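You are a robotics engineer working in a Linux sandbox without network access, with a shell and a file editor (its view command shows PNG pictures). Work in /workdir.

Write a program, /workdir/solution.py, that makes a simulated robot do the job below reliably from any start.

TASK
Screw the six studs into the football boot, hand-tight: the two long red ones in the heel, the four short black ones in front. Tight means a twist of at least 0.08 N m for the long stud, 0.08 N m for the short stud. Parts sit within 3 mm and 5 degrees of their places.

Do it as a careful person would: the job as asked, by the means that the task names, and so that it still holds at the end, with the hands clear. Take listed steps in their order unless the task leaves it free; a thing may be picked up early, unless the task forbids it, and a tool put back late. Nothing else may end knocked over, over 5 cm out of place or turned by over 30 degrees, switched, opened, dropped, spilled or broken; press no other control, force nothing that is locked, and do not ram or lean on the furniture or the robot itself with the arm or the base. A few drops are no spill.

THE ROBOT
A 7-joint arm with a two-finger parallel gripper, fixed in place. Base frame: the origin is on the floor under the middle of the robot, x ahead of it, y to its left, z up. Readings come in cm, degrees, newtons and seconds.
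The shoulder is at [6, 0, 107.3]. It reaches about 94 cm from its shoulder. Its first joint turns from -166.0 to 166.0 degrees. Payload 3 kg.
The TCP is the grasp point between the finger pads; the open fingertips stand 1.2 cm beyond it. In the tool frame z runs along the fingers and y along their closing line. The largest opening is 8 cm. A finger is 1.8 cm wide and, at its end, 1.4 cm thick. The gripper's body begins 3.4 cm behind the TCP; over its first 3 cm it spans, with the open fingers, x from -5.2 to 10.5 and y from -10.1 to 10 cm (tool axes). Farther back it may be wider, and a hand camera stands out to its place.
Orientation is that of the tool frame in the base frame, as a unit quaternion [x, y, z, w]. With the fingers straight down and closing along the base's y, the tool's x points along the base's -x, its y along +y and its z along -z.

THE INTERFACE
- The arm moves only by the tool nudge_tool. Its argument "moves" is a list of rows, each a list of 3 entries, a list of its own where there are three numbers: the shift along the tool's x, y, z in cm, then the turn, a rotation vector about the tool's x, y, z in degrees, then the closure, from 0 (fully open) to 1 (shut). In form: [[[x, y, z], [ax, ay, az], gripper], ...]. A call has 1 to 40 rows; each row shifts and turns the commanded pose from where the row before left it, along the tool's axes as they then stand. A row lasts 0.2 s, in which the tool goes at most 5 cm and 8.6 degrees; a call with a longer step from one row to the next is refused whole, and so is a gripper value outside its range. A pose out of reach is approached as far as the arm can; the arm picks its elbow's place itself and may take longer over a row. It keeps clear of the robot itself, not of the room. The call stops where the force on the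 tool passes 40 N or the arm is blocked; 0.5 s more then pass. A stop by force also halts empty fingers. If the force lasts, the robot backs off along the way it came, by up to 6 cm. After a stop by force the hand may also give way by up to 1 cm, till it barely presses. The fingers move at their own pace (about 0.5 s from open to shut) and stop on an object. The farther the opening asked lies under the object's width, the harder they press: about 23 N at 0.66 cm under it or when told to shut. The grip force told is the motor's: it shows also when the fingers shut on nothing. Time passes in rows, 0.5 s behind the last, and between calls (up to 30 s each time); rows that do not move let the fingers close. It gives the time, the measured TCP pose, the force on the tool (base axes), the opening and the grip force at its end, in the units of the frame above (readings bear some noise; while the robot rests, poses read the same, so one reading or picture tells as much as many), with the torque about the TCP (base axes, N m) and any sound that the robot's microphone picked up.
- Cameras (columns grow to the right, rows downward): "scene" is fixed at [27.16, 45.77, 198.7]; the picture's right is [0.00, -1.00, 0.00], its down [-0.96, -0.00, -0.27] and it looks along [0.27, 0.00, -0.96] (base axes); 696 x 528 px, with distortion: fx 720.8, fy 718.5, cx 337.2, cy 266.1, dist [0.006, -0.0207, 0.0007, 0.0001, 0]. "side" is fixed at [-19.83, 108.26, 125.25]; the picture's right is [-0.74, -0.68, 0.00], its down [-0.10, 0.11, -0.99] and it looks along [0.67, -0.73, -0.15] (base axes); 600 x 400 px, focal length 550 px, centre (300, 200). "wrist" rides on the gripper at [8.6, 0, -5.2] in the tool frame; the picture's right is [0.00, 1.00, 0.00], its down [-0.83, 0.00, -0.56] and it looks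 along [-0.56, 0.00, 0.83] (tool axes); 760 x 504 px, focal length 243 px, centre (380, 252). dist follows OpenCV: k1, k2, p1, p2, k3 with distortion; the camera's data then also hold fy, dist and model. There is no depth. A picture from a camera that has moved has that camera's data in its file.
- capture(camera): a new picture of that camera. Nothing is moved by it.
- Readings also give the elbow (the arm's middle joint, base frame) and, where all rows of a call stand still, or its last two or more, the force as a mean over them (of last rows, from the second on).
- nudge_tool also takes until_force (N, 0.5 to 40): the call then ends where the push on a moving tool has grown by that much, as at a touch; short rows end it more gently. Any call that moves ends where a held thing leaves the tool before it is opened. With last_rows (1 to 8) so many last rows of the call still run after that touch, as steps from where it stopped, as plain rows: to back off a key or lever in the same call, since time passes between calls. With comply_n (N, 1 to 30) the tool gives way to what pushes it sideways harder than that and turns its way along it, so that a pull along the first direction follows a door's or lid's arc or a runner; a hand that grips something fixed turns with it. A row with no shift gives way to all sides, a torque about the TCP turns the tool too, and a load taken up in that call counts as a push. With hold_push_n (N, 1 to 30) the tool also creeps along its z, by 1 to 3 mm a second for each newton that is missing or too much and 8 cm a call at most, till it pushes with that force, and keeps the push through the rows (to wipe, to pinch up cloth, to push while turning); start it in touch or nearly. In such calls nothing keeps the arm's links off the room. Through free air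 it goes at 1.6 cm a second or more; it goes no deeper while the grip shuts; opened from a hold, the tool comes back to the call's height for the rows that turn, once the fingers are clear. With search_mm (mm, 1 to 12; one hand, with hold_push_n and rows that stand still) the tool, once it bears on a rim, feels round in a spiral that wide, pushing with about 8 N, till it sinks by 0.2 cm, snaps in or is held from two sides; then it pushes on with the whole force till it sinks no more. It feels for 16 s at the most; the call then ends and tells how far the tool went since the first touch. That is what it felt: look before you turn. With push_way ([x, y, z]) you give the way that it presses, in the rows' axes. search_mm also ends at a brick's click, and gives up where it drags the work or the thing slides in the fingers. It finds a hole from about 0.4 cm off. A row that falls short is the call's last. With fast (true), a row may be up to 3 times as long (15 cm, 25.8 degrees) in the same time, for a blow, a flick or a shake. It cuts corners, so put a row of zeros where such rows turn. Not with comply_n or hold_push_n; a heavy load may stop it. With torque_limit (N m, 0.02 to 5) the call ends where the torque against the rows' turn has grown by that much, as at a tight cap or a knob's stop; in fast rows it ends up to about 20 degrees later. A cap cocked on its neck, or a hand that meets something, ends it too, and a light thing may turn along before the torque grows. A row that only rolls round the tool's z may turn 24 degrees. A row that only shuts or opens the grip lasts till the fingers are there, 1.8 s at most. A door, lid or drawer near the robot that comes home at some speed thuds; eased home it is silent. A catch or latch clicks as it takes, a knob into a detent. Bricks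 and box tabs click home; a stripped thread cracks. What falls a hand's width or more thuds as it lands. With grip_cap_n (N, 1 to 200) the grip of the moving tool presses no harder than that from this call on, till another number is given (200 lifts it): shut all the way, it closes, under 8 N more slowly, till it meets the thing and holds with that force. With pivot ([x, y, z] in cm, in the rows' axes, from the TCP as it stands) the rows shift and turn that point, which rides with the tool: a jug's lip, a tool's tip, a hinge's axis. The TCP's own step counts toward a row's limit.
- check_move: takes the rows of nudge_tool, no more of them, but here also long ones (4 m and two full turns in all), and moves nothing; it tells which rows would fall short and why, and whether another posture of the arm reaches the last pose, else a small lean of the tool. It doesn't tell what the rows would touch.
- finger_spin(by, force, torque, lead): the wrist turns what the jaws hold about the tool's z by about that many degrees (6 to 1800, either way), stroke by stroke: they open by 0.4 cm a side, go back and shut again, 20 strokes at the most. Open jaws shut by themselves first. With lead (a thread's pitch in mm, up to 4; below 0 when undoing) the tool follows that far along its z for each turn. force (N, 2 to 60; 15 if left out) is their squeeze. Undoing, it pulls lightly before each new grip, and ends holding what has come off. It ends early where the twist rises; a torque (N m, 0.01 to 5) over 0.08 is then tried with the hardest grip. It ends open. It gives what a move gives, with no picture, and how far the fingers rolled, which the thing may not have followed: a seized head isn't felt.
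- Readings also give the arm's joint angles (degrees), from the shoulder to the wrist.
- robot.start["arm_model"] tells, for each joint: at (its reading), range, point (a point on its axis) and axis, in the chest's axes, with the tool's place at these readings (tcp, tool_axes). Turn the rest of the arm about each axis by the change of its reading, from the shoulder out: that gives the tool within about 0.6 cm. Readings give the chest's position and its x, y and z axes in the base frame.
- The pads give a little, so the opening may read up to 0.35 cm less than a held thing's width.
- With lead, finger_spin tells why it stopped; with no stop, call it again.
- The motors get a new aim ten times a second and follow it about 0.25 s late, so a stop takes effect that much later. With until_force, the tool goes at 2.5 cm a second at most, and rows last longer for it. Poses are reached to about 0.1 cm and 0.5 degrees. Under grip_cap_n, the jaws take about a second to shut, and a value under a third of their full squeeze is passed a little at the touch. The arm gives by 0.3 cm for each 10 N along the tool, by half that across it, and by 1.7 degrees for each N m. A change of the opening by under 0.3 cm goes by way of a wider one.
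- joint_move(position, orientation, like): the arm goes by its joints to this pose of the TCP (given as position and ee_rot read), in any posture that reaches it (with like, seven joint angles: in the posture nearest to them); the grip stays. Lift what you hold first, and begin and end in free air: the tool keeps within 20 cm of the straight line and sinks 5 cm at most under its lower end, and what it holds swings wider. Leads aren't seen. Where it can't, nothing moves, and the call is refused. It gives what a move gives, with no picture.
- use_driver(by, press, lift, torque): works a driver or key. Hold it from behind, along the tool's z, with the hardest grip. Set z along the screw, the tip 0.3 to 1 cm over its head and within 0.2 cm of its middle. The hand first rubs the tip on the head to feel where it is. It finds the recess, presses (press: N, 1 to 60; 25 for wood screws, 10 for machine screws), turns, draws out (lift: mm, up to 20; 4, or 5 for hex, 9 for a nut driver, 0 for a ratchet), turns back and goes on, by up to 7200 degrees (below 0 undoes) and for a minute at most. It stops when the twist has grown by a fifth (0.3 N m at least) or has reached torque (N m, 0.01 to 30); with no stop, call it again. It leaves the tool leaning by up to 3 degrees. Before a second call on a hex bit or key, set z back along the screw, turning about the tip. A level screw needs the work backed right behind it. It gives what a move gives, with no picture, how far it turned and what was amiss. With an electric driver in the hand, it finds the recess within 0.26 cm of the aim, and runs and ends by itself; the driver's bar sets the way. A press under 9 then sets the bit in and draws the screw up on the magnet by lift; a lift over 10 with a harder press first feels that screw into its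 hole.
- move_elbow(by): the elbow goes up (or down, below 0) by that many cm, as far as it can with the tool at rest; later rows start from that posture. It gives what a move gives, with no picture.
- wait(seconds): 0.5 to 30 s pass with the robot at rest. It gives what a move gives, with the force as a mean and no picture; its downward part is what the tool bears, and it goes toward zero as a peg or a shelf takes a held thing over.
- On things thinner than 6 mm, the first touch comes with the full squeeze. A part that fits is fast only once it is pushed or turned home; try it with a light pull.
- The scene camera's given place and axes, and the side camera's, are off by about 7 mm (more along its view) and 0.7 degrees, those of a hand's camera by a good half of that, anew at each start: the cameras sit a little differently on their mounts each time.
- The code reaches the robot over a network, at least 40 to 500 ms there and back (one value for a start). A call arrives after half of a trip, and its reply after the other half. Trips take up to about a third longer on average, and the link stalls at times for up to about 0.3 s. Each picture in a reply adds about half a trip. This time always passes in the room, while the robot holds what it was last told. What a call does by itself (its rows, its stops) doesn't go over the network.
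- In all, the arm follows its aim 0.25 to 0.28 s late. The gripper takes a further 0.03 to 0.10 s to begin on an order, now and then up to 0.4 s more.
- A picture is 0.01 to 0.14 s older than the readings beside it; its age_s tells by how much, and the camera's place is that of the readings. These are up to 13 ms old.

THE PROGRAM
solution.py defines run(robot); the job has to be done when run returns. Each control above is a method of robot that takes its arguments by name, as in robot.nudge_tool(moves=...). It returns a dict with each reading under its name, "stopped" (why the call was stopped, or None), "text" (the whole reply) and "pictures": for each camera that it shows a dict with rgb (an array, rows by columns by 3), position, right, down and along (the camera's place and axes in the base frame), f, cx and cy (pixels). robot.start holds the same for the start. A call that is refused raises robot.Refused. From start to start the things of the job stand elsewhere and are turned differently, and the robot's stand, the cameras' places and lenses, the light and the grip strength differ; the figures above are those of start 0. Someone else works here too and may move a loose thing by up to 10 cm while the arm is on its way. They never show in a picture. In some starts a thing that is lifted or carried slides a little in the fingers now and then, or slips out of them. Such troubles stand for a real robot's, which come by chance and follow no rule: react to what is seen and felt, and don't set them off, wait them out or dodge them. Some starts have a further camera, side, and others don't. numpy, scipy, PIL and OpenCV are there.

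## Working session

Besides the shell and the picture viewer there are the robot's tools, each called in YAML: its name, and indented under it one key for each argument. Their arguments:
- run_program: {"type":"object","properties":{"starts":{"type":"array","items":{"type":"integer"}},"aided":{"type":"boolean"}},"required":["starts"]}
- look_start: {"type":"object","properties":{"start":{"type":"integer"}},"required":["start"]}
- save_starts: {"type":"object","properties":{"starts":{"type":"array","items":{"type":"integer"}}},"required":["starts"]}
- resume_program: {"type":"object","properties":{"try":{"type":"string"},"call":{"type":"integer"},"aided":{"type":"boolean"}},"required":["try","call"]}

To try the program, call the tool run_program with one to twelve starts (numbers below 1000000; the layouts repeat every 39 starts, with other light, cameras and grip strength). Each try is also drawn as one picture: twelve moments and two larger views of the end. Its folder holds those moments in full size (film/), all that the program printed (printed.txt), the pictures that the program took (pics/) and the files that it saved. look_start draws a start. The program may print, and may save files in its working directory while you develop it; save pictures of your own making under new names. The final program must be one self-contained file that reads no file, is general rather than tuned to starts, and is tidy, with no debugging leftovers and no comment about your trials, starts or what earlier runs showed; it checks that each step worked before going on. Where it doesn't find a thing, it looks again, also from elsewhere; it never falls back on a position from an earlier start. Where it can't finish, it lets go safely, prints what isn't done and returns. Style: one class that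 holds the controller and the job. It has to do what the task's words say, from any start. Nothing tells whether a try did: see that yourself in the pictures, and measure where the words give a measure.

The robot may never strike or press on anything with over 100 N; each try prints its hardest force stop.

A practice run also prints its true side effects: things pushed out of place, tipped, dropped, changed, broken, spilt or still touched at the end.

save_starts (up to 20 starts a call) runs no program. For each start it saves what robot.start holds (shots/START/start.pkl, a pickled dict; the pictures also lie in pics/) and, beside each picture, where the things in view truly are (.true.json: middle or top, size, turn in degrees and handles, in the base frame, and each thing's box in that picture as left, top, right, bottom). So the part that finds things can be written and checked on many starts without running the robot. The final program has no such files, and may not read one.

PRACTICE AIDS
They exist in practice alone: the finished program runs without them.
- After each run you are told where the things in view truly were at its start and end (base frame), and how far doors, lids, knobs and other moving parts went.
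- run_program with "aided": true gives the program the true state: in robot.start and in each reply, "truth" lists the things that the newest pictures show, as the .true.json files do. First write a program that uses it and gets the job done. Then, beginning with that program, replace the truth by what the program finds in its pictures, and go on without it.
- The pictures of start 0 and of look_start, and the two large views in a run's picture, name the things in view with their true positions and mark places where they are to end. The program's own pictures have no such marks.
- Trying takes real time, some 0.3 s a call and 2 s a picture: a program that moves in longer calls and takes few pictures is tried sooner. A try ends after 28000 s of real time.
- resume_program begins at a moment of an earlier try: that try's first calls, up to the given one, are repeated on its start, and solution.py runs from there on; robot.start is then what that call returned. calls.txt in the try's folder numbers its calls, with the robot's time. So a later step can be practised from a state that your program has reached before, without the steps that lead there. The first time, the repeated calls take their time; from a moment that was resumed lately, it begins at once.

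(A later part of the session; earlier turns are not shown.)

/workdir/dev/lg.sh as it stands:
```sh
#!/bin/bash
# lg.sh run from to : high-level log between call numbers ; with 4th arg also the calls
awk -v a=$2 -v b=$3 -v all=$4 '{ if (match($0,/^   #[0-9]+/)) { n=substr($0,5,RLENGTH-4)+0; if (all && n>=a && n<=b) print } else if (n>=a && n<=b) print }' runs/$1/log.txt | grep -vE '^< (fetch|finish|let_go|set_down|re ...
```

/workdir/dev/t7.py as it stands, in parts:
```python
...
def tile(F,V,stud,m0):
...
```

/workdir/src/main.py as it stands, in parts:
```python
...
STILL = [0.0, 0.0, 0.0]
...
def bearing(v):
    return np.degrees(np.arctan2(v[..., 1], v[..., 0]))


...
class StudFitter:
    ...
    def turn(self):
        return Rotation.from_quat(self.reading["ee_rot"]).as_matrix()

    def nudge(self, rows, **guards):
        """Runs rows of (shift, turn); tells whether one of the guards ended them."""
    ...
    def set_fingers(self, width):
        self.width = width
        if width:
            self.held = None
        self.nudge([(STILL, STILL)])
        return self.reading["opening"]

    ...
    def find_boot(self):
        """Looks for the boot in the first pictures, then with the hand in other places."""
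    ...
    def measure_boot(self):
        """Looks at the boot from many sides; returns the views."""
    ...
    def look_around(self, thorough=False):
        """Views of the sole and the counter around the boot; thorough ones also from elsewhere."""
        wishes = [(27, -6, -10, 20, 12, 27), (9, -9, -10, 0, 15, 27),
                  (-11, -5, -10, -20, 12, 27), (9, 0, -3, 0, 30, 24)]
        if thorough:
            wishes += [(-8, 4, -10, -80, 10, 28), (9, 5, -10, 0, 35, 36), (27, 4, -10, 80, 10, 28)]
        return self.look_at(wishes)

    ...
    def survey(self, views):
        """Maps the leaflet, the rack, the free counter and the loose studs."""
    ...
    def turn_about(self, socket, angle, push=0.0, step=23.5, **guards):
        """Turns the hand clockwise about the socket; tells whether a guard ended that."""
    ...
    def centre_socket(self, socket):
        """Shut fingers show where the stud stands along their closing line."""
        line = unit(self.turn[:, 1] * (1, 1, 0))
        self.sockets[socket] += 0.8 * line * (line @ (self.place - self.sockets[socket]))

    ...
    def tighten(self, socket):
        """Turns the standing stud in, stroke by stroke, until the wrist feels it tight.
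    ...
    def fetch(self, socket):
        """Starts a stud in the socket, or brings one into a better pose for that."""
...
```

```bash
cd /workdir; W=190 dev/lg.sh 035_start224 242 310 1; echo ......; W=190 dev/lg.sh 035_start224 1116 1132 1
```

```text
   #242 t485 r6 {until: 15.0} p[76.87,16.72,96.12] y81 l45.2 F[0.4,-0.2,-0.5] M0.02 o1.55 q3 5 q7 72  
< pick_up True [-0.71,-0.0,1.12] axis [0.71,0.0,-0.71]
> start_thread [3] #242
   #243 t494 r40  p[79.3,29.36,107.47] y-19 l37.8 F[0.5,-1.0,-0.1] M0.01 o1.55 q3 13 q7 -101  
   #244 t496 r4  p[78.6,32.19,104.84] y-0 l45.0 F[0.3,-0.1,0.8] M0.03 o1.55 q3 12 q7 -112  
   #245 t497 r1  p[78.34,31.97,104.12] y-0 l44.9 F[0.5,0.0,0.1] M0.02 o1.55 q3 12 q7 -111  
   #246 t498 r1  p[78.25,31.91,104.25] y0 l45.2 F[-0.6,-0.3,-0.4] M-0.03 o1.55 q3 12 q7 -112  
   #247 t499 r1  p[78.34,32.15,104.12] y-0 l45.2 F[-0.6,0.4,-0.9] M-0.02 o1.55 q3 12 q7 -111  
   #248 t502 r16 {until: 3.0} p[78.38,32.03,103.25] y-0 l44.9 F[0.4,0.4,0.5] M-0.01 o1.55 q3 11 q7 -110 @ 11: F
   #250 t504 r9 {until: 3.5} p[78.38,32.03,103.25] y-0 l44.9 F[1.1,1.0,-0.5] M0.04 o1.55 q3 11 q7 -110 @ 2: F
   #251 t505 r9 {until: 3.5} p[78.38,32.03,103.25] y-0 l44.9 F[0.2,0.5,0.1] M-0.02 o1.55 q3 11 q7 -110 @ 2: F
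< caught True 
   #252 t506 r9 {until: 3.0} p[78.38,32.03,103.25] y-0 l44.9 F[0.6,-0.2,0.0] M-0.04 o1.55 q3 11 q7 -110 @ 2: F
   #253 t508 r7 {torqu: 0.2} p[78.48,32.26,103.23] y-50 l45.2 F[6.9,3.4,1.2] M0.04 o1.54 q3 4 q7 -81  
   #254 t510 r1  p[78.49,32.27,103.25] y-50 l45.2 F[-0.3,-0.9,-0.5] M0.01 o2.98 q3 4 q7 -81  
< start_thread {height: 0.54,flat: -49.94}[78.67,32.03,100.86]
> tighten [3] #254
< best_stroke [-24,280.0,150] 
   #255 t512 r3  p[78.36,32.18,105.18] y-50 l45.2 F[-0.6,-0.1,0.7] M0.03 o2.98 q3 4 q7 -82  
   #256 t516 r14  p[78.58,31.88,105.25] y-110 l-24.3 F[0.2,0.3,0.1] M-0.02 o2.98 q3 22 q7 -51  
   #257 t518 r6 {until: 5.0} p[78.75,31.9,103.14] y-109 l-23.7 F[0.5,0.5,-0.2] M-0.04 o2.98 q3 22 q7 -52  
   #258 t519 r1  p[78.71,31.97,103.18] y-110 l-24.1 F[-0.2,0.0,-0.4] M-0.01 o2.98 q3 22 q7 -52  
   #259 t520 r1  p[78.59,31.91,103.36] y-110 l-24.0 F[0.6,-0.1,0.5] M-0.05 o2.98 q3 22 q7 -52  
   #260 t522 r1  p[78.6,31.92,103.24] y-110 l-24.1 F[0.1,0.0,0.7] M0.0 o2.98 q3 22 q7 -52  
   #261 t523 r1  p[78.69,31.9,103.29] y-110 l-24.0 F[-0.9,-1.5,1.2] M-0.02 o1.54 q3 22 q7 -52  
   #262 t527 r15 {torqu: 0.18} p[78.63,32.11,103.24] y130 l-24.3 F[5.3,-1.5,2.0] M0.01 o1.54 q3 -20 q7 80  
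   #263 t528 r1  p[78.63,32.11,103.24] y130 l-24.3 F[-0.3,0.0,0.4] M0.03 o2.93 q3 -20 q7 80  
   #264 t532 r15  p[78.5,31.94,103.19] y-110 l-24.3 F[-0.6,0.1,0.1] M0.01 o2.93 q3 23 q7 -52  
   #265 t533 r1  p[78.74,31.74,103.09] y-110 l-23.9 F[0.0,0.1,0.4] M-0.01 o2.93 q3 23 q7 -52  
   #266 t534 r1  p[78.67,31.93,103.22] y-110 l-23.9 F[-0.2,0.0,0.2] M0.01 o2.93 q3 23 q7 -51  
   #267 t535 r1  p[78.69,31.92,103.19] y-110 l-24.1 F[0.3,0.1,-1.4] M0.02 o1.54 q3 23 q7 -52  
   #268 t539 r15 {torqu: 0.14} p[78.66,32.08,103.2] y130 l-23.8 F[5.8,2.4,-0.3] M0.02 o1.53 q3 -19 q7 79  
   #269 t541 r1  p[78.67,32.07,103.2] y130 l-23.9 F[-1.2,-0.9,-0.7] M0.03 o2.93 q3 -19 q7 79  
   #270 t545 r15  p[78.58,31.9,103.18] y-110 l-23.8 F[0.1,0.0,-0.5] M-0.03 o2.93 q3 23 q7 -52  
   #271 t546 r1  p[78.67,31.91,103.17] y-110 l-23.9 F[2.6,-0.3,0.2] M0.0 o1.54 q3 23 q7 -52  
   #272 t550 r15 {torqu: 0.16} p[78.65,32.1,103.16] y130 l-23.8 F[6.2,-0.7,0.3] M-0.01 o1.54 q3 -19 q7 80  
   #273 t552 r1  p[78.65,32.1,103.15] y130 l-23.8 F[-0.1,-0.1,-0.4] M0.02 o2.94 q3 -18 q7 79  
   #274 t556 r15  p[78.56,32.05,103.01] y-110 l-23.9 F[0.2,-1.3,0.4] M-0.03 o2.94 q3 23 q7 -52  
   #275 t556 r1  p[78.67,31.9,103.19] y-110 l-24.1 F[1.1,-0.7,-0.2] M0.03 o2.94 q3 23 q7 -51  
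   #276 t558 r1  p[78.66,31.9,103.21] y-110 l-24.0 F[0.4,0.7,0.2] M0.02 o1.52 q3 23 q7 -51  
   #277 t562 r15 {torqu: 0.14} p[78.64,32.08,103.18] y130 l-23.9 F[-0.6,0.0,1.9] M0.03 o1.52 q3 -18 q7 80  
   #278 t563 r1  p[78.65,32.07,103.06] y130 l-23.9 F[-0.4,-0.1,0.2] M-0.03 o2.93 q3 -18 q7 80  
   #279 t567 r15  p[78.66,32.04,103.22] y-110 l-23.8 F[0.2,0.1,-0.7] M-0.01 o2.93 q3 23 q7 -51  
   #280 t568 r1  p[78.64,31.83,102.99] y-111 l-23.8 F[0.5,0.5,-0.4] M0.01 o2.93 q3 23 q7 -51  
   #281 t569 r1  p[78.6,31.92,103.01] y-111 l-23.8 F[-0.5,0.0,0.3] M-0.01 o2.93 q3 23 q7 -51  
   #282 t570 r1  p[78.72,31.86,103.09] y-111 l-24.5 F[-0.1,0.9,-1.1] M-0.05 o2.93 q3 24 q7 -51  
   #283 t571 r1  p[78.65,31.87,103.08] y-111 l-24.5 F[-2.8,-0.7,0.2] M0.0 o1.55 q3 24 q7 -51  
   #284 t575 r15 {torqu: 0.16} p[78.61,32.1,103.07] y130 l-24.5 F[1.0,1.9,-1.0] M-0.03 o1.54 q3 -19 q7 80  
   #285 t576 r1  p[78.61,32.11,103.19] y130 l-24.5 F[-0.6,0.8,0.5] M0.02 o2.94 q3 -19 q7 80  
   #286 t580 r15  p[78.68,31.89,103.15] y-110 l-24.5 F[-0.5,0.2,0.8] M0.0 o2.94 q3 24 q7 -52  
   #287 t581 r1  p[78.66,31.85,103.11] y-110 l-24.5 F[0.3,-0.1,-0.1] M0.03 o1.55 q3 24 q7 -52  
   #288 t585 r15 {torqu: 0.13} p[78.63,32.14,103.1] y130 l-24.6 F[4.3,2.5,0.2] M0.0 o1.55 q3 -19 q7 80  
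   #289 t587 r1  p[78.63,32.14,103.11] y130 l-24.5 F[0.9,-0.1,0.7] M-0.01 o2.94 q3 -19 q7 80  
   #290 t591 r15  p[78.54,31.79,103.08] y-110 l-24.4 F[0.1,-0.1,0.0] M0.02 o2.94 q3 24 q7 -52  
   #291 t592 r1  p[78.68,31.97,103.08] y-110 l-24.1 F[1.2,-0.1,0.1] M-0.03 o2.94 q3 24 q7 -51  
   #292 t593 r1  p[78.74,31.88,103.1] y-110 l-24.1 F[-1.2,-0.3,0.2] M-0.02 o2.94 q3 24 q7 -51  
   #293 t594 r1  p[78.68,31.88,103.07] y-110 l-24.1 F[-0.3,1.9,0.4] M0.0 o1.55 q3 24 q7 -52  
   #294 t598 r15 {torqu: 0.16} p[78.64,32.09,103.03] y130 l-24.1 F[-6.0,1.3,3.8] M-0.04 o1.55 q3 -18 q7 80  
   #295 t600 r1  p[78.63,32.08,103.03] y130 l-24.2 F[-0.1,0.4,-0.1] M0.01 o2.96 q3 -18 q7 80  
   #296 t604 r15  p[78.67,31.83,102.9] y-110 l-23.9 F[-0.5,-0.3,0.7] M0.02 o2.96 q3 24 q7 -52  
   #297 t605 r1  p[78.7,31.83,102.99] y-110 l-24.0 F[-0.9,0.4,0.0] M0.03 o2.96 q3 24 q7 -51  
   #298 t606 r1  p[78.66,31.84,102.97] y-110 l-24.0 F[-1.7,0.0,0.5] M0.03 o1.55 q3 24 q7 -51  
   #299 t610 r15 {torqu: 0.13} p[78.58,32.14,102.95] y130 l-23.9 F[-0.6,2.5,0.2] M0.01 o1.55 q3 -18 q7 80  
   #300 t612 r1  p[78.64,32.1,102.92] y130 l-23.9 F[-0.8,-0.1,0.3] M0.02 o2.94 q3 -18 q7 80  
   #301 t615 r15  p[78.61,31.84,103.04] y-110 l-24.0 F[0.2,0.2,0.4] M-0.04 o2.94 q3 24 q7 -51  
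   #302 t617 r1  p[78.64,31.83,102.99] y-110 l-24.2 F[0.8,0.0,0.0] M0.03 o1.52 q3 24 q7 -51  
   #303 t620 r15 {torqu: 0.13} p[78.61,32.14,102.97] y130 l-24.3 F[-0.7,1.0,3.6] M-0.04 o1.52 q3 -18 q7 80  
   #304 t622 r1  p[78.61,32.05,102.76] y130 l-24.3 F[0.8,0.8,-0.8] M-0.01 o2.96 q3 -18 q7 80  
   #305 t626 r15  p[78.67,32.0,102.86] y-110 l-24.3 F[-0.6,0.6,-0.1] M-0.04 o2.96 q3 24 q7 -51  
   #306 t627 r1  p[78.7,31.89,102.91] y-110 l-23.9 F[0.3,0.8,-0.6] M-0.01 o2.96 q3 24 q7 -51  
   #307 t628 r1  p[78.67,31.91,102.9] y-110 l-24.0 F[-1.8,0.0,-0.3] M-0.01 o1.58 q3 24 q7 -51  
   #308 t632 r15 {torqu: 0.17} p[78.66,32.08,102.89] y130 l-23.8 F[-0.3,3.7,-0.7] M0.02 o1.58 q3 -18 q7 80  
   #309 t633 r1  p[78.68,31.96,102.89] y130 l-23.8 F[-0.6,0.4,-0.3] M-0.02 o2.94 q3 -18 q7 80  
   #310 t637 r15  p[78.82,32.07,102.97] y-110 l-23.8 F[-0.1,0.3,1.4] M-0.04 o2.94 q3 24 q7 -51  
......
   #1116 t2406 r1  p[77.41,31.69,108.18] y15 l11.9 F[0.4,0.0,0.2] M0.01 o2.88 q3 27 q7 -161  
> tighten [3] #1116
< best_stroke [-24,280.0,150] 
   #1117 t2408 r3  p[77.33,31.69,110.26] y15 l11.9 F[-1.0,-0.7,-0.5] M0.03 o2.88 q3 27 q7 -162  
   #1118 t2409 move_ r0 {by: 40.0} p[77.35,31.71,110.25] y15 l11.8 F[-0.5,-0.7,-0.2] M0.05 o2.88 q3 13 q7 -166  
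   #1119 t2414 r19  p[78.56,31.9,104.62] y-123 l-24.1 F[0.0,0.2,0.0] M-0.01 o2.88 q3 -1 q7 -46  
   #1120 t2416 r5 {until: 5.0} p[78.6,31.76,102.74] y-123 l-23.7 F[-0.9,-0.3,0.1] M-0.04 o2.88 q3 -1 q7 -46  
   #1121 t2417 r1  p[78.65,32.01,102.74] y-123 l-24.0 F[0.0,-0.3,0.1] M0.0 o2.88 q3 -1 q7 -46  
   #1122 t2418 r1  p[78.66,32.0,102.76] y-123 l-24.1 F[0.0,-0.8,0.8] M0.01 o2.88 q3 -0 q7 -46  
   #1123 t2419 r1  p[78.57,31.73,102.64] y-123 l-24.1 F[-0.4,0.3,-0.1] M0.02 o2.88 q3 -0 q7 -47  
   #1124 t2420 r1  p[78.55,31.75,102.61] y-123 l-24.0 F[-1.4,-0.4,0.3] M0.04 o1.59 q3 -0 q7 -46  
   #1125 t2421 r13 {torqu: 0.12} p[78.52,31.71,102.63] y-123 l-24.1 F[-4.0,-1.2,1.2] M0.04 o1.58 q3 -0 q7 -46 @ 2: T
   #1126 t2423 r3  p[78.52,31.71,102.63] y-123 l-24.1 F[-2.4,-0.2,0.1] M0.06 o1.58 q3 -0 q7 -46  
   #1127 t2424 r17 {torqu: 0.1} p[78.5,31.7,102.64] y-124 l-24.1 F[-0.7,-1.1,0.3] M-0.02 o1.58 q3 -0 q7 -45 @ 3: T
   #1128 t2426 r3  p[78.5,31.7,102.64] y-124 l-24.1 F[-0.7,-0.2,-0.4] M-0.01 o1.58 q3 -0 q7 -45  
   #1129 t2427 r1  p[78.5,31.7,102.64] y-124 l-24.1 F[-0.5,-0.3,0.2] M-0.03 o2.97 q3 -0 q7 -45  
< tighten {height: -0.03,flat: 235.99}[78.7,32.0,100.86]
   #1130 t2428 r4  p[78.49,31.72,104.96] y-124 l-24.1 F[-0.2,-0.1,-0.6] M0.01 o2.97 q3 -0 q7 -44  
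< height_seen -0.03 
The far middle stud is in and tight.
   #1132 t2432 r5  p[68.04,26.05,117.33] y-135 l-0.0 F[0.1,-0.1,0.3] M0.02 o2.97 q3 -7 q7 -24  
All six studs are in and tight.
```

```bash
cd /workdir; W=190 dev/lg.sh 035_start224 310 398 1 | grep -E "torqu|o1\.[0-9]+ " | cut -c1-150
```

```text
   #312 t639 r1  p[78.69,31.94,102.84] y-111 l-23.8 F[-2.6,0.3,-0.8] M0.0 o1.55 q3 24 q7 -50  
   #313 t643 r15 {torqu: 0.16} p[78.66,32.05,102.84] y130 l-23.8 F[3.2,4.2,0.1] M-0.01 o1.55 q3 -18 q7 80  
   #317 t651 r1  p[78.66,31.86,102.91] y-111 l-24.0 F[1.6,0.3,2.7] M0.0 o1.54 q3 24 q7 -51  
   #318 t655 r15 {torqu: 0.16} p[78.62,32.09,102.9] y130 l-24.2 F[3.7,2.3,3.2] M-0.01 o1.54 q3 -18 q7 80  
   #321 t662 r1  p[78.63,31.8,102.74] y-110 l-24.2 F[2.9,-0.6,0.5] M-0.01 o1.56 q3 24 q7 -51  
   #322 t665 r15 {torqu: 0.17} p[78.58,32.17,102.71] y130 l-24.1 F[0.0,-3.1,0.0] M0.0 o1.56 q3 -18 q7 80  
   #326 t673 r1  p[78.68,31.9,102.76] y-111 l-24.2 F[-0.9,0.3,-0.5] M0.01 o1.55 q3 24 q7 -51  
   #327 t677 r15 {torqu: 0.15} p[78.65,32.09,102.74] y129 l-24.3 F[2.2,1.7,1.8] M-0.03 o1.55 q3 -18 q7 81  
   #330 t684 r1  p[78.66,31.85,102.72] y-110 l-23.8 F[1.9,-0.1,-0.4] M0.0 o1.54 q3 24 q7 -51  
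   #331 t687 r15 {torqu: 0.16} p[78.47,32.3,102.69] y130 l-23.5 F[1.1,4.2,0.4] M-0.03 o1.65 q3 -18 q7 80  
   #337 t698 r1  p[78.66,31.86,102.69] y-110 l-23.9 F[2.5,-0.5,0.2] M-0.08 o1.65 q3 24 q7 -52  
   #338 t703 r15 {torqu: 0.24} p[78.54,32.24,102.68] y130 l-23.6 F[0.3,4.4,0.9] M-0.09 o1.66 q3 -18 q7 80  
   #342 t710 r1  p[78.62,31.82,102.65] y-110 l-23.5 F[0.2,0.2,0.9] M-0.06 o1.63 q3 24 q7 -51  
   #343 t714 r15 {torqu: 0.22} p[78.53,32.23,102.68] y130 l-23.6 F[-4.5,-2.3,2.3] M-0.08 o1.64 q3 -18 q7 80  
   #347 t722 r1  p[78.7,31.93,102.66] y-111 l-23.8 F[1.1,-0.4,-1.4] M-0.01 o1.65 q3 24 q7 -51  
   #348 t726 r15 {torqu: 0.17} p[78.56,32.19,102.64] y130 l-23.9 F[-0.3,3.0,2.2] M-0.05 o1.62 q3 -18 q7 80  
   #352 t734 r1  p[78.64,31.84,102.69] y-110 l-23.7 F[0.2,0.5,-0.2] M-0.02 o1.61 q3 24 q7 -51  
   #353 t738 r15 {torqu: 0.18} p[78.52,32.26,102.65] y130 l-23.8 F[1.4,1.1,3.9] M-0.1 o1.62 q3 -18 q7 80  
   #357 t746 r1  p[78.68,31.9,102.71] y-111 l-24.1 F[-0.7,1.0,-0.4] M-0.03 o1.63 q3 24 q7 -50  
   #358 t750 r15 {torqu: 0.19} p[78.65,32.09,102.71] y129 l-23.9 F[-0.2,-1.1,1.2] M-0.15 o1.63 q3 -18 q7 81  
   #362 t757 r1  p[78.66,31.9,102.7] y-111 l-24.4 F[-0.2,0.2,-0.1] M-0.03 o1.65 q3 24 q7 -51  
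   #363 t762 r15 {torqu: 0.19} p[78.63,32.12,102.67] y130 l-24.5 F[-4.2,0.3,2.3] M-0.06 o1.65 q3 -19 q7 81  
   #367 t770 r1  p[78.68,31.89,102.66] y-111 l-23.9 F[-1.0,0.3,-0.4] M-0.05 o1.66 q3 24 q7 -51  
   #368 t775 r15 {torqu: 0.21} p[78.48,32.28,102.69] y129 l-24.2 F[-0.1,3.4,1.3] M-0.05 o1.65 q3 -18 q7 81  
   #374 t785 r1  p[78.66,31.92,102.79] y-110 l-24.2 F[1.3,0.1,0.8] M-0.04 o1.63 q3 24 q7 -51  
   #375 t789 r15 {torqu: 0.2} p[78.67,32.07,102.81] y130 l-24.0 F[0.1,4.9,1.8] M-0.07 o1.63 q3 -18 q7 80  
   #381 t800 r1  p[78.64,31.81,102.68] y-110 l-23.6 F[-0.7,0.8,-0.3] M0.0 o1.66 q3 24 q7 -51  
   #382 t804 r15 {torqu: 0.16} p[78.53,32.24,102.68] y130 l-23.8 F[-4.1,-3.9,1.7] M-0.06 o1.66 q3 -18 q7 80  
   #387 t812 r1  p[78.68,31.94,102.75] y-111 l-24.3 F[-1.7,1.3,1.8] M-0.04 o1.66 q3 24 q7 -51  
   #388 t816 r15 {torqu: 0.2} p[78.76,31.92,102.79] y130 l-24.4 F[-1.2,2.3,1.2] M-0.06 o1.64 q3 -18 q7 80  
   #393 t825 r1  p[78.69,31.88,102.73] y-111 l-24.0 F[-1.3,1.5,-0.2] M-0.15 o1.65 q3 24 q7 -50  
   #394 t829 r15 {torqu: 0.31} p[78.73,32.01,102.73] y129 l-24.3 F[-0.8,1.2,2.2] M-0.05 o1.67 q3 -18 q7 80  
   #398 t837 r1  p[78.67,31.87,102.66] y-111 l-24.1 F[-1.1,1.2,0.5] M0.02 o1.63 q3 25 q7 -50  
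```

```bash
cd /workdir; cat > dev/lean.py <<'E'
import re,glob,sys,collections
res=collections.defaultdict(list)
for f in sorted(glob.glob('runs/0[123]*/log.txt')):
    if f<'runs/'+sys.argv[1]: continue
    cur=None
    for l in open(f):
        m=re.match(r'< best_stroke \[(-?\d+),([\d.]+),(\d+)\]',l)
        if m: cur=dict(lean=int(m[1]),span=int(m[3]),n=0,wide=0); continue
        if cur is None: continue
        if 'torqu' in l and l.startswith('   #'):
            cur['n']+=1
            o=float(re.search(r' o([\d.]+) ',l)[1])
            if o>1.61 and 'stopped' not in l: cur['wide']+=1
        m=re.match(r'< tighten\s+\{height: (-?[\d.]+)',l)
        if m: res[cur['lean']].append((f[5:-8],cur['span'],cur['n'],cur['wide'],float(m[1]))); cur=None
        elif l.startswith('! tighten'): res[cur['lean']].append((f[5:-8],cur['span'],cur['n'],cur['wide'],l[10:40].strip())); cur=None
for k in sorted(res):
    v=res[k]
    print(k,len(v),'late',[x for x in v if isinstance(x[4],str) or x[4]<-0.02 or x[3]>1][:14])
E
python3 dev/lean.py 012
```

```text
-31 2 late [('035_start224', 140, 25, 11, 'the stud does not go in'), ('035_start224', 140, 11, 11, 'the stud does not go in')]
-24 3 late [('035_start224', 150, 26, 12, 'the stud does not go in'), ('035_start224', 150, 11, 10, 'the stud does not go in'), ('035_start224', 150, 11, 11, 'the stud does not go in')]
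0 1 late [('013_start30', 290, 9, 0, 'there is no room to turn the s')]
```

```bash
cd /workdir; sed -i "s/r'< tighten\\\\s+\\\\{height/r'< tighten.*?\\\\{'+\"'\"+'?height'+\"'?\"+r'/" dev/lean.py; grep -n "tighten" dev/lean.py; grep -h '^< tighten' runs/035_start224/log.txt | head -2; python3 dev/lean.py 012
```

```text
14:        m=re.match(r'< tighten.*?\{'+"'"+'?height'+"'?"+r': (-?[\d.]+)',l)
16:        elif l.startswith('! tighten'): res[cur['lean']].append((f[5:-8],cur['span'],cur['n'],cur['wide'],l[10:40].strip())); cur=None
< tighten None {'height': '0.05', 'flat': '214.91'}[66.29, 37.08, 100.86] cpu0.9
< tighten None {'height': '0.04', 'flat': '151.04'}[69.5, 40.29, 100.86] cpu0.7
-31 2 late [('035_start224', 140, 25, 11, 'the stud does not go in'), ('035_start224', 140, 11, 11, 'the stud does not go in')]
-24 3 late [('035_start224', 150, 26, 12, 'the stud does not go in'), ('035_start224', 150, 11, 10, 'the stud does not go in'), ('035_start224', 150, 11, 11, 'the stud does not go in')]
0 1 late [('013_start30', 290, 9, 0, 'there is no room to turn the s')]
```

```bash
cd /workdir; cat > dev/lean.py <<'E'
import re,glob,sys,collections
res=collections.defaultdict(list)
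for f in sorted(glob.glob('runs/0[123]*/log.txt')):
    if f<'runs/'+sys.argv[1]: continue
    cur=None
    for l in open(f):
        l=l.replace("'","")
        m=re.match(r'< best_stroke \[(-?\d+),([\d.]+),(\d+)\]',l)
        if m: cur=dict(lean=int(m[1]),span=int(m[3]),n=0,wide=0); continue
        if cur is None: continue
        if 'torqu' in l and l.startswith('   #'):
            cur['n']+=1
            o=float(re.search(r' o([\d.]+) ',l)[1])
            if o>1.61 and 'stopped' not in l: cur['wide']+=1
        m=re.match(r'< tighten.*?\{height: (-?[\d.]+)',l)
        if m: res[cur['lean']].append((f[5:-8],cur['span'],cur['n'],cur['wide'],float(m[1]))); cur=None
        elif l.startswith('! tighten'): res[cur['lean']].append((f[5:-8],cur['span'],cur['n'],cur['wide'],l[10:30].strip())); cur=None
for k in sorted(res):
    v=res[k]
    print(k,len(v),'late',[x for x in v if isinstance(x[4],str) or x[4]<-0.02 or x[3]>1][:14])
    if k: print('     all',[(x[0],)+x[2:] for x in v][:20])
E
python3 dev/lean.py 012
```

```text
-31 4 late [('013_start29', 140, 20, 1, -0.09), ('035_start224', 140, 25, 11, 'the stud does not go'), ('035_start224', 140, 11, 11, 'the stud does not go'), ('035_start224', 140, 11, 9, -0.28)]
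     all [('013_start29', 20, 1, -0.09), ('035_start224', 25, 11, 'the stud does not go'), ('035_start224', 11, 11, 'the stud does not go'), ('035_start224', 11, 9, -0.28)]
-24 7 late [('013_start29', 150, 21, 5, -0.11), ('035_start224', 150, 26, 12, 'the stud does not go'), ('035_start224', 150, 11, 10, 'the stud does not go'), ('035_start224', 150, 11, 11, 'the stud does not go'), ('035_start224', 150, 2, 0, -0.03)]
     all [('013_start29', 21, 5, -0.11), ('017_start33', 31, 0, 0.05), ('035_start224', 26, 12, 'the stud does not go'), ('035_start224', 11, 10, 'the stud does not go'), ('035_start224', 11, 11, 'the stud does not go'), ('035_start224', 2, 0, -0.03), ('035_start228', 31, 0, 0.05)]
-17 6 late []
     all [('013_start21', 15, 0, 0.05), ('017_start33', 15, 0, 0.05), ('019_start7', 16, 0, 0.05), ('020_start20', 15, 0, 0.05), ('021_start202', 15, 0, 0.05), ('035_start228', 15, 0, 0.05)]
-10 6 late [('035_start228', 150, 15, 6, 0.06)]
     all [('013_start33', 15, 0, 0.05), ('017_start33', 15, 0, 0.05), ('020_start18', 15, 0, 0.05), ('020_start24', 16, 0, 0.05), ('020_start27', 15, 0, 0.05), ('035_start228', 15, 6, 0.06)]
0 314 late [('013_start30', 290, 10, 0, -0.03), ('013_start49', 290, 12, 2, 0.03), ('019_start5', 290, 11, 2, -0.03), ('020_start27', 290, 8, 2, 0.05), ('020_start32', 290, 8, 4, 0.05), ('021_start199', 290, 12, 3, 0.02), ('021_start201', 290, 12, 2, 0.03), ('021_start206', 290, 12, 2, 0.04)]
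```

```bash
cd /workdir; cat dev/probe.py dev/mk.sh; sed -n 325,340p runs/035_start224/calls.txt | cut -c1-200; W=190 dev/lg.sh 035_start224 326 338 1
```

```text
def DEV(F):
    F.find_boot()
    def tell():
        print('   q', F.reading['joint angles'], 'elbow', F.reading['elbow'])
    tell()
    p0 = F.place; p1 = np.r_[-31, 42, p0[2]]
    try:
        F.glide(p1, step=0.3); tell()
    except RuntimeError as e:
        tell()
    for azimuth, radius, height, yaw in F.DETOUR[:2]:
        F.glide(F.shoulder + radius * heading(azimuth) + height * UP, attitude(yaw, 0), step=2); tell()
#!/bin/bash
cd /workdir; cat src/main.py dev/dbg.py "$@" > solution.py; python3 -m py_compile solution.py && echo built
325 671.5 s nudge_tool
326 672.8 s nudge_tool
327 676.6 s nudge_tool
328 678.3 s nudge_tool
329 682.3 s nudge_tool
330 683.6 s nudge_tool
331 687.4 s nudge_tool
332 689.5 s nudge_tool
333 693.3 s nudge_tool
334 694.4 s nudge_tool
335 695.4 s nudge_tool
336 696.5 s nudge_tool
337 698.1 s nudge_tool
338 702.8 s nudge_tool
339 704.1 s nudge_tool
340 707.9 s nudge_tool
   #326 t673 r1  p[78.68,31.9,102.76] y-111 l-24.2 F[-0.9,0.3,-0.5] M0.01 o1.55 q3 24 q7 -51  
   #327 t677 r15 {torqu: 0.15} p[78.65,32.09,102.74] y129 l-24.3 F[2.2,1.7,1.8] M-0.03 o1.55 q3 -18 q7 81  
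   #328 t678 r1  p[78.65,32.09,102.74] y129 l-24.3 F[-1.2,0.3,-0.1] M-0.04 o2.95 q3 -18 q7 81  
   #329 t682 r15  p[78.6,31.88,102.72] y-110 l-23.9 F[0.2,0.3,0.6] M0.02 o2.95 q3 24 q7 -51  
   #330 t684 r1  p[78.66,31.85,102.72] y-110 l-23.8 F[1.9,-0.1,-0.4] M0.0 o1.54 q3 24 q7 -51  
   #331 t687 r15 {torqu: 0.16} p[78.47,32.3,102.69] y130 l-23.5 F[1.1,4.2,0.4] M-0.03 o1.65 q3 -18 q7 80  
   #332 t690 r1  p[78.46,32.3,102.68] y130 l-23.6 F[0.7,-0.2,-0.5] M0.0 o2.96 q3 -18 q7 80  
   #333 t693 r15  p[78.57,31.46,102.63] y-109 l-23.8 F[-0.3,0.7,-0.4] M0.02 o2.96 q3 24 q7 -52  
   #334 t694 r1  p[78.82,31.91,102.71] y-110 l-23.8 F[0.5,-0.8,-0.1] M0.01 o2.96 q3 24 q7 -51  
   #335 t695 r1  p[78.58,31.89,102.79] y-110 l-24.3 F[0.4,-0.1,0.5] M0.04 o2.96 q3 24 q7 -51  
   #336 t696 r1  p[78.58,31.88,102.66] y-110 l-24.3 F[-0.2,-0.3,0.0] M0.0 o2.96 q3 24 q7 -52  
   #337 t698 r1  p[78.66,31.86,102.69] y-110 l-23.9 F[2.5,-0.5,0.2] M-0.08 o1.65 q3 24 q7 -52  
   #338 t703 r15 {torqu: 0.24} p[78.54,32.24,102.68] y130 l-23.6 F[0.3,4.4,0.9] M-0.09 o1.66 q3 -18 q7 80  
```

```bash
cd /workdir; cat > dev/probe.py <<'E'

def DEV(F):
    F.width = 0
    F.sockets = np.tile([78.67, 32.03, 100.86], (6, 1))
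    F.centre_socket(3)
    for i in range(24):
        F.turn_about(3, 5, 0, 1.7)
        F.nudge([(STILL, STILL)] * 4)
        r = F.reading
        print('X', 5 * i + 5, r['moment'], r['ft_force'], r['opening'], r['grip_force'], r['position'])
E
dev/mk.sh dev/probe.py
```

```text
built
```

resume_program:
  try: "035_start224"
  call: 330

```text
start 224: the program ran to its end; ended at 751 s after 48 calls; force stops 0; side effects: none; picture: runs/036_start224/film.png
truly, at the start (base frame, cm): long stud middle [65.6, 26.7, 92.3], turned -41.0 degrees; long stud middle [80.8, 13.7, 92.3], turned -41.0 degrees; short stud middle [59.6, 44.0, 91.0], turned 15.0 degrees; short stud middle [69.4, 23.5, 92.0], turned -41.0 degrees; short stud middle [73.2, 20.2, 92.0], turned -41.0 degrees; short stud middle [77.0, 17.0, 92.0], turned -41.0 degrees
truly, at the end (base frame, cm): long stud middle [69.5, 40.3, 101.5], turned 98.0 degrees; long stud middle [66.3, 37.1, 101.5], turned 100.0 degrees; short stud middle [59.6, 44.0, 91.0], turned 15.0 degrees; short stud middle [69.9, 23.4, 92.0], turned -41.0 degrees; short stud middle [74.6, 27.9, 101.2], turned -97.0 degrees; short stud middle [77.6, 17.0, 92.0], turned -41.0 degrees; stud block middle [71.8, 21.8, 90.8], turned -40.0 degrees; leaflet middle [68.9, 63.9, 103.3], turned -30.0 degrees; soap dispenser pump middle [105.9, 44.9, 105.8], slid to -0.0 (shut 0.0, open 1.3)
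truly, parts that move: soap dispenser pump slides from 0 (shut) to 13 (open) mm: -0 at the start, -0 to -0 on the way, -0 at the end; right shoe cupboard door turns from 0 (shut) to 108 (open) degrees: 0 at the start, 0 to 0 on the way, 0 at the end
done [] calls 48 clock 751.2
```

```bash
cd /workdir; grep '^X' runs/036_start224/log.txt; tail -3 runs/036_start224/log.txt | cut -c1-200
```

```text
X 5 [-0.01, 0.02, 0.03] [0.4, -0.2, 0.1] 0.0 17.3 [65.16, 16.09, 102.2]
X 10 [-0.01, 0.02, 0.03] [-0.8, -1.0, 0.0] 0.0 17.5 [64.78, 16.31, 102.2]
X 15 [-0.02, 0.0, 0.02] [0.1, 0.5, -0.3] 0.0 17.3 [64.67, 16.57, 102.13]
X 20 [-0.01, -0.01, 0.02] [0.0, 0.3, 0.4] 0.0 17.5 [64.4, 16.86, 102.18]
X 25 [0.04, 0.0, 0.02] [0.3, 0.0, 0.2] 0.0 17.5 [64.22, 17.24, 102.28]
X 30 [-0.01, 0.02, 0.0] [-0.2, 0.5, -0.2] 0.0 17.6 [64.09, 17.53, 102.15]
X 35 [-0.01, -0.01, -0.02] [-0.1, 0.3, 0.5] 0.0 17.3 [64.02, 17.97, 102.24]
X 40 [-0.02, -0.02, 0.04] [0.6, 0.8, -0.5] 0.0 17.4 [63.96, 18.35, 102.24]
X 45 [-0.02, -0.01, 0.03] [0.4, -0.9, -0.4] 0.0 17.4 [63.76, 18.67, 102.22]
X 50 [0.0, -0.02, 0.03] [0.9, -0.8, -0.4] 0.0 17.3 [63.71, 19.08, 102.28]
X 55 [0.0, 0.0, -0.01] [0.7, -0.2, 0.1] 0.0 17.5 [63.8, 19.43, 102.3]
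X 60 [0.0, 0.0, 0.0] [-0.6, 0.1, 0.0] 0.0 17.2 [63.8, 19.79, 102.24]
X 65 [0.0, 0.01, -0.01] [0.5, -0.1, 0.2] 0.0 17.5 [63.91, 20.19, 102.33]
X 70 [-0.02, 0.0, 0.02] [-0.8, -0.8, 0.0] 0.0 17.4 [63.9, 20.56, 102.31]
X 75 [-0.02, 0.0, 0.01] [0.0, -0.4, 0.4] 0.0 17.2 [64.13, 20.99, 102.23]
X 80 [0.02, 0.01, 0.03] [0.0, 0.8, 0.3] 0.0 17.7 [64.25, 21.35, 102.29]
X 85 [-0.02, 0.02, 0.03] [-0.7, 0.1, 0.7] 0.0 16.7 [64.43, 21.62, 102.24]
X 90 [0.0, -0.01, -0.01] [0.2, -0.1, -0.4] 0.0 17.2 [64.75, 21.93, 102.19]
X 95 [-0.01, -0.03, 0.01] [-0.3, -0.8, -0.1] 0.0 17.1 [64.99, 22.07, 102.13]
X 100 [-0.02, 0.01, -0.02] [-0.6, -1.1, 0.0] 0.0 17.6 [65.3, 22.45, 102.29]
X 105 [0.04, -0.03, 0.01] [0.3, -0.6, -1.1] 0.0 17.3 [65.54, 22.67, 102.29]
X 110 [0.0, -0.01, 0.0] [0.2, 0.7, -0.7] 0.0 17.0 [65.75, 23.0, 102.24]
X 115 [0.01, 0.02, -0.05] [0.5, 1.2, -0.2] 0.0 17.9 [66.29, 23.13, 102.25]
X 120 [0.01, 0.01, -0.02] [1.0, 0.9, 0.0] 0.0 17.3 [66.66, 23.22, 102.31]
   #47 t750 nudge r3  p[66.67, 23.22, 102.33] y-159 l-19.5 F[0.2, -0.3, 0.6] M0.01 o0.0 q3 76 q7 39  
   #48 t751 nudge r4  p[66.66, 23.22, 102.31] y-159 l-19.5 F[1.0, 0.9, 0.0] M-0.02 o0.0 q3 76 q7 39  
X 120 [0.01, 0.01, -0.02] [1.0, 0.9, 0.0] 0.0 17.3 [66.66, 23.22, 102.31]
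```

```bash
cd /workdir; cat > dev/probe.py <<'E'

def DEV(F):
    F.find_boot()
    F.survey(F.measure_boot() + F.look_around())
    while 3 not in F.standing:
        F.fetch(3)
    plain = F.stroke
    count = [0]
    def stroke(socket, angle):
        stud = F.standing[socket]
        if stud.height > 0.085:
            return plain(socket, angle)
        count[0] += 1
        F.centre_socket(3)
        start = bearing(F.turn[:, 1])
        for i in range(int(angle / 5)):
            F.turn_about(3, 5, 0, 1.7)
            F.nudge([(STILL, STILL)] * 5)
            r = F.reading
            print('X', count[0], 5 * i + 5, r['moment'], r['ft_force'], r['opening'], r['grip_force'], r['position'])
        end = bearing(F.turn[:, 1])
        stud.height -= angle / 3600
        stud.flat = end + 90
        F.set_fingers(F.STROKE_OPENING)
        return count[0] > 2
    F.stroke = stroke
    F.tighten(3)
E
dev/mk.sh dev/probe.py
```

```text
built
```

run_program:
  starts: [224]

```text
start 224: the program ran to its end; ended at 418 s after 219 calls; force stops 0; side effects: cs stud3 is still touched; picture: runs/037_start224/film.png
truly, at the start (base frame, cm): long stud middle [65.6, 26.7, 92.3], turned -41.0 degrees; long stud middle [80.8, 13.7, 92.3], turned -41.0 degrees; short stud middle [59.6, 44.0, 91.0], turned 15.0 degrees; short stud middle [69.4, 23.5, 92.0], turned -41.0 degrees; short stud middle [73.2, 20.2, 92.0], turned -41.0 degrees; short stud middle [77.0, 17.0, 92.0], turned -41.0 degrees
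truly, at the end (base frame, cm): long stud middle [65.6, 26.7, 92.3], turned -41.0 degrees; long stud middle [80.8, 13.7, 92.3], turned -41.0 degrees; short stud middle [59.6, 44.0, 91.0], turned 15.0 degrees; short stud middle [78.7, 32.0, 101.2], turned 20.0 degrees; short stud middle [73.2, 20.2, 92.0], turned -41.0 degrees; short stud middle [77.0, 17.0, 92.0], turned -41.0 degrees; stud block middle [71.3, 21.9, 90.8], turned -41.0 degrees; soap dispenser pump middle [105.9, 44.9, 105.8], slid to -0.0 (shut 0.0, open 1.3); soap dispenser middle [106.8, 44.6, 96.8], turned -15.0 degrees; leaflet middle [68.9, 63.9, 103.3], turned -30.0 degrees
truly, parts that move: soap dispenser pump slides from 0 (shut) to 13 (open) mm: -0 at the start, -0 to -0 on the way, -0 at the end; right shoe cupboard door turns from 0 (shut) to 108 (open) degrees: 0 at the start, 0 to 0 on the way, 0 at the end
return self.follow(places, spins @ self.turn, **guards)
           ~~~~~~~~~~~^^^^^^^^^^^^^^^^^^^^^^^^^^^^^^^^^^^^^
  File "solution.py", line 174, in follow
    return self.nudge(zip(shifts, turn_between(turns[:-1], turns[1:])), **guards)
           ~~~~~~~~~~^^^^^^^^^^^^^^^^^^^^^^^^^^^^^^^^^^^^^^^^^^^^^^^^^^^^^^^^^^^^
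  File "solution.py", line 167, in nudge
    raise RuntimeError(stopped)
RuntimeError: stopped in row 3: the held thing left the tool; the commanded pose is now the measured one
done [] calls 219 clock 417.7
```

```bash
cd /workdir; grep -E '^X|best_stroke' runs/037_start224/log.txt; grep -B12 -m1 Trace runs/037_start224/log.txt | cut -c1-200
```

```text
< best_stroke [-24,280.0,150]  cpu0.6
X 1 5 [-0.05, 0.07, 0.05] [-3.2, -1.8, -0.4] 1.54 22.1 [78.64, 31.84, 102.75]
X 1 10 [0.02, 0.04, -0.03] [-0.2, 0.4, 0.2] 1.54 22.4 [78.62, 31.84, 102.75]
X 1 15 [-0.06, 0.0, 0.0] [0.5, 0.5, 0.0] 1.54 22.0 [78.61, 31.86, 102.75]
X 1 20 [-0.02, -0.01, -0.06] [2.0, -1.8, -1.3] 1.55 21.9 [78.59, 31.87, 102.75]
X 1 25 [-0.06, -0.04, -0.05] [0.6, -2.5, -0.9] 1.54 22.2 [78.58, 31.89, 102.73]
X 1 30 [-0.02, -0.06, 0.01] [1.1, -2.7, -0.6] 1.54 22.0 [78.57, 31.9, 102.73]
X 1 35 [0.0, -0.01, 0.03] [1.9, -2.6, -0.2] 1.54 21.5 [78.56, 31.91, 102.73]
X 1 40 [-0.03, -0.05, 0.0] [5.1, -0.9, 0.5] 1.54 22.5 [78.54, 31.93, 102.73]
X 1 45 [-0.07, -0.01, 0.0] [1.9, -3.4, -0.6] 1.54 21.8 [78.54, 31.94, 102.73]
X 1 50 [0.01, -0.02, -0.03] [5.3, -2.1, 0.7] 1.54 21.9 [78.52, 31.94, 102.74]
X 1 55 [-0.07, -0.01, 0.0] [0.7, -4.8, 2.3] 1.54 21.9 [78.51, 31.96, 102.74]
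X 1 60 [0.01, -0.03, 0.0] [0.3, -4.1, 0.2] 1.54 22.3 [78.51, 31.98, 102.75]
X 1 65 [-0.03, -0.05, 0.01] [1.1, -4.4, -0.2] 1.54 21.9 [78.51, 31.99, 102.75]
X 1 70 [-0.1, 0.0, -0.02] [0.9, -4.2, -0.8] 1.54 22.0 [78.51, 32.01, 102.76]
X 1 75 [-0.08, 0.09, -0.02] [-2.0, -5.8, 1.5] 1.54 22.1 [78.5, 32.03, 102.76]
X 1 80 [-0.01, -0.04, -0.04] [-3.3, -6.6, 1.3] 1.54 22.1 [78.51, 32.05, 102.75]
X 1 85 [0.0, -0.03, -0.04] [1.6, -5.2, 0.3] 1.54 21.8 [78.51, 32.06, 102.76]
X 1 90 [-0.07, 0.01, 0.01] [1.6, -5.4, 0.6] 1.54 22.1 [78.5, 32.07, 102.75]
X 1 95 [-0.06, -0.01, 0.0] [-1.3, -6.3, -0.1] 1.54 22.4 [78.51, 32.09, 102.75]
X 1 100 [-0.06, -0.06, 0.08] [-0.1, -5.6, 0.0] 1.54 22.3 [78.52, 32.11, 102.75]
X 1 105 [-0.08, 0.05, 0.0] [-1.4, -6.7, 0.9] 1.54 21.4 [78.53, 32.12, 102.75]
X 1 110 [-0.06, -0.07, 0.08] [-2.6, -9.3, 1.4] 1.55 22.2 [78.57, 32.15, 102.74]
X 1 115 [-0.08, 0.05, 0.27] [-2.5, -7.3, 0.1] 1.59 22.1 [78.57, 32.17, 102.74]
X 2 5 [0.0, -0.02, 0.16] [0.7, -0.9, -0.4] 1.62 22.3 [78.66, 31.85, 102.75]
X 2 10 [-0.03, 0.0, 0.23] [3.4, -0.1, -0.6] 1.65 21.8 [78.64, 31.85, 102.76]
X 2 15 [-0.02, -0.04, 0.09] [4.7, 1.4, 0.1] 1.71 21.8 [78.63, 31.86, 102.76]
X 2 20 [0.01, -0.03, 0.05] [4.4, -0.4, -0.2] 1.76 22.4 [78.6, 31.85, 102.78]
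X 2 25 [-0.03, -0.05, 0.03] [2.4, 0.5, -0.2] 1.75 22.2 [78.52, 31.81, 102.78]
X 2 30 [0.0, -0.01, 0.0] [3.6, 0.8, 0.1] 1.73 22.0 [78.48, 31.81, 102.78]
X 2 35 [-0.06, -0.03, 0.0] [1.2, -2.3, -0.5] 1.71 22.0 [78.49, 31.84, 102.78]
X 2 40 [-0.04, 0.01, -0.06] [1.1, -3.0, -0.9] 1.68 22.2 [78.54, 31.9, 102.81]
X 2 45 [0.07, 0.03, -0.16] [3.2, -3.2, -0.7] 1.62 21.8 [78.52, 31.89, 102.81]
X 2 50 [-0.07, -0.01, -0.15] [0.7, -2.7, -0.8] 1.56 22.2 [78.42, 31.88, 102.79]
X 2 55 [0.0, -0.02, 0.1] [3.9, 0.8, -2.1] 1.55 21.6 [78.45, 31.91, 102.8]
X 2 60 [-0.03, -0.05, 0.21] [3.4, -1.7, -1.3] 1.55 21.6 [78.48, 31.94, 102.84]
X 2 65 [0.01, -0.06, 0.16] [3.9, 0.1, -0.7] 1.62 21.8 [78.52, 31.96, 102.85]
X 2 70 [-0.02, -0.02, 0.16] [2.5, -2.1, -2.2] 1.65 22.1 [78.53, 31.98, 102.86]
X 2 75 [-0.02, 0.01, 0.14] [-0.2, -5.1, -2.0] 1.71 22.2 [78.52, 32.01, 102.83]
X 2 80 [-0.06, -0.02, 0.1] [2.6, -2.0, 0.3] 1.74 22.0 [78.45, 32.03, 102.88]
X 2 85 [0.04, -0.01, 0.08] [-0.7, -2.8, 0.2] 1.75 21.9 [78.49, 32.04, 102.89]
X 2 90 [-0.03, 0.01, -0.02] [-0.4, -2.4, -1.1] 1.75 22.3 [78.42, 32.08, 102.9]
X 2 95 [0.0, 0.03, -0.05] [-3.9, -3.2, -0.4] 1.71 21.7 [78.38, 32.13, 102.88]
X 2 100 [-0.02, 0.09, -0.1] [-8.1, -4.6, 0.3] 1.69 21.5 [78.4, 32.16, 102.93]
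X 2 85 [0.04, -0.01, 0.08] [-0.7, -2.8, 0.2] 1.75 21.9 [78.49, 32.04, 102.89]
   #213 t408 nudge r3  p[78.42, 32.08, 102.9] y165 l-24.2 F[-0.5, -4.4, -1.5] M-0.05 o1.75 q3 -24 q7 43  
   #214 t409 nudge r5  p[78.42, 32.08, 102.9] y165 l-24.1 F[-0.4, -2.4, -1.1] M-0.02 o1.75 q3 -24 q7 43  
X 2 90 [-0.03, 0.01, -0.02] [-0.4, -2.4, -1.1] 1.75 22.3 [78.42, 32.08, 102.9]
   #215 t411 nudge r3  p[78.38, 32.13, 102.88] y160 l-23.8 F[-4.7, -2.8, 0.3] M-0.02 o1.71 q3 -25 q7 48  
   #216 t413 nudge r5  p[78.38, 32.13, 102.88] y160 l-23.7 F[-3.9, -3.2, -0.4] M-0.05 o1.71 q3 -25 q7 48  
X 2 95 [0.0, 0.03, -0.05] [-3.9, -3.2, -0.4] 1.71 21.7 [78.38, 32.13, 102.88]
   #217 t414 nudge r3  p[78.4, 32.17, 102.93] y155 l-23.5 F[-8.3, -4.8, -0.1] M-0.11 o1.69 q3 -27 q7 53  
   #218 t416 nudge r5  p[78.4, 32.16, 102.93] y155 l-23.5 F[-8.1, -4.6, 0.3] M-0.1 o1.69 q3 -27 q7 53  
X 2 100 [-0.02, 0.09, -0.1] [-8.1, -4.6, 0.3] 1.69 21.5 [78.4, 32.16, 102.93]
   #219 t418 nudge r3  p[78.39, 32.54, 103.48] y150 l-23.9 F[0.1, 0.4, -0.3] M0.0 o0.01 q3 -28 q7 58 stopped in row 3: the held thing left the tool; the commanded pose is now the measured one 
! tighten stopped in row 3: the held thing left the tool; the commanded pose is now the measured one
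Traceback (most recent call last):
```

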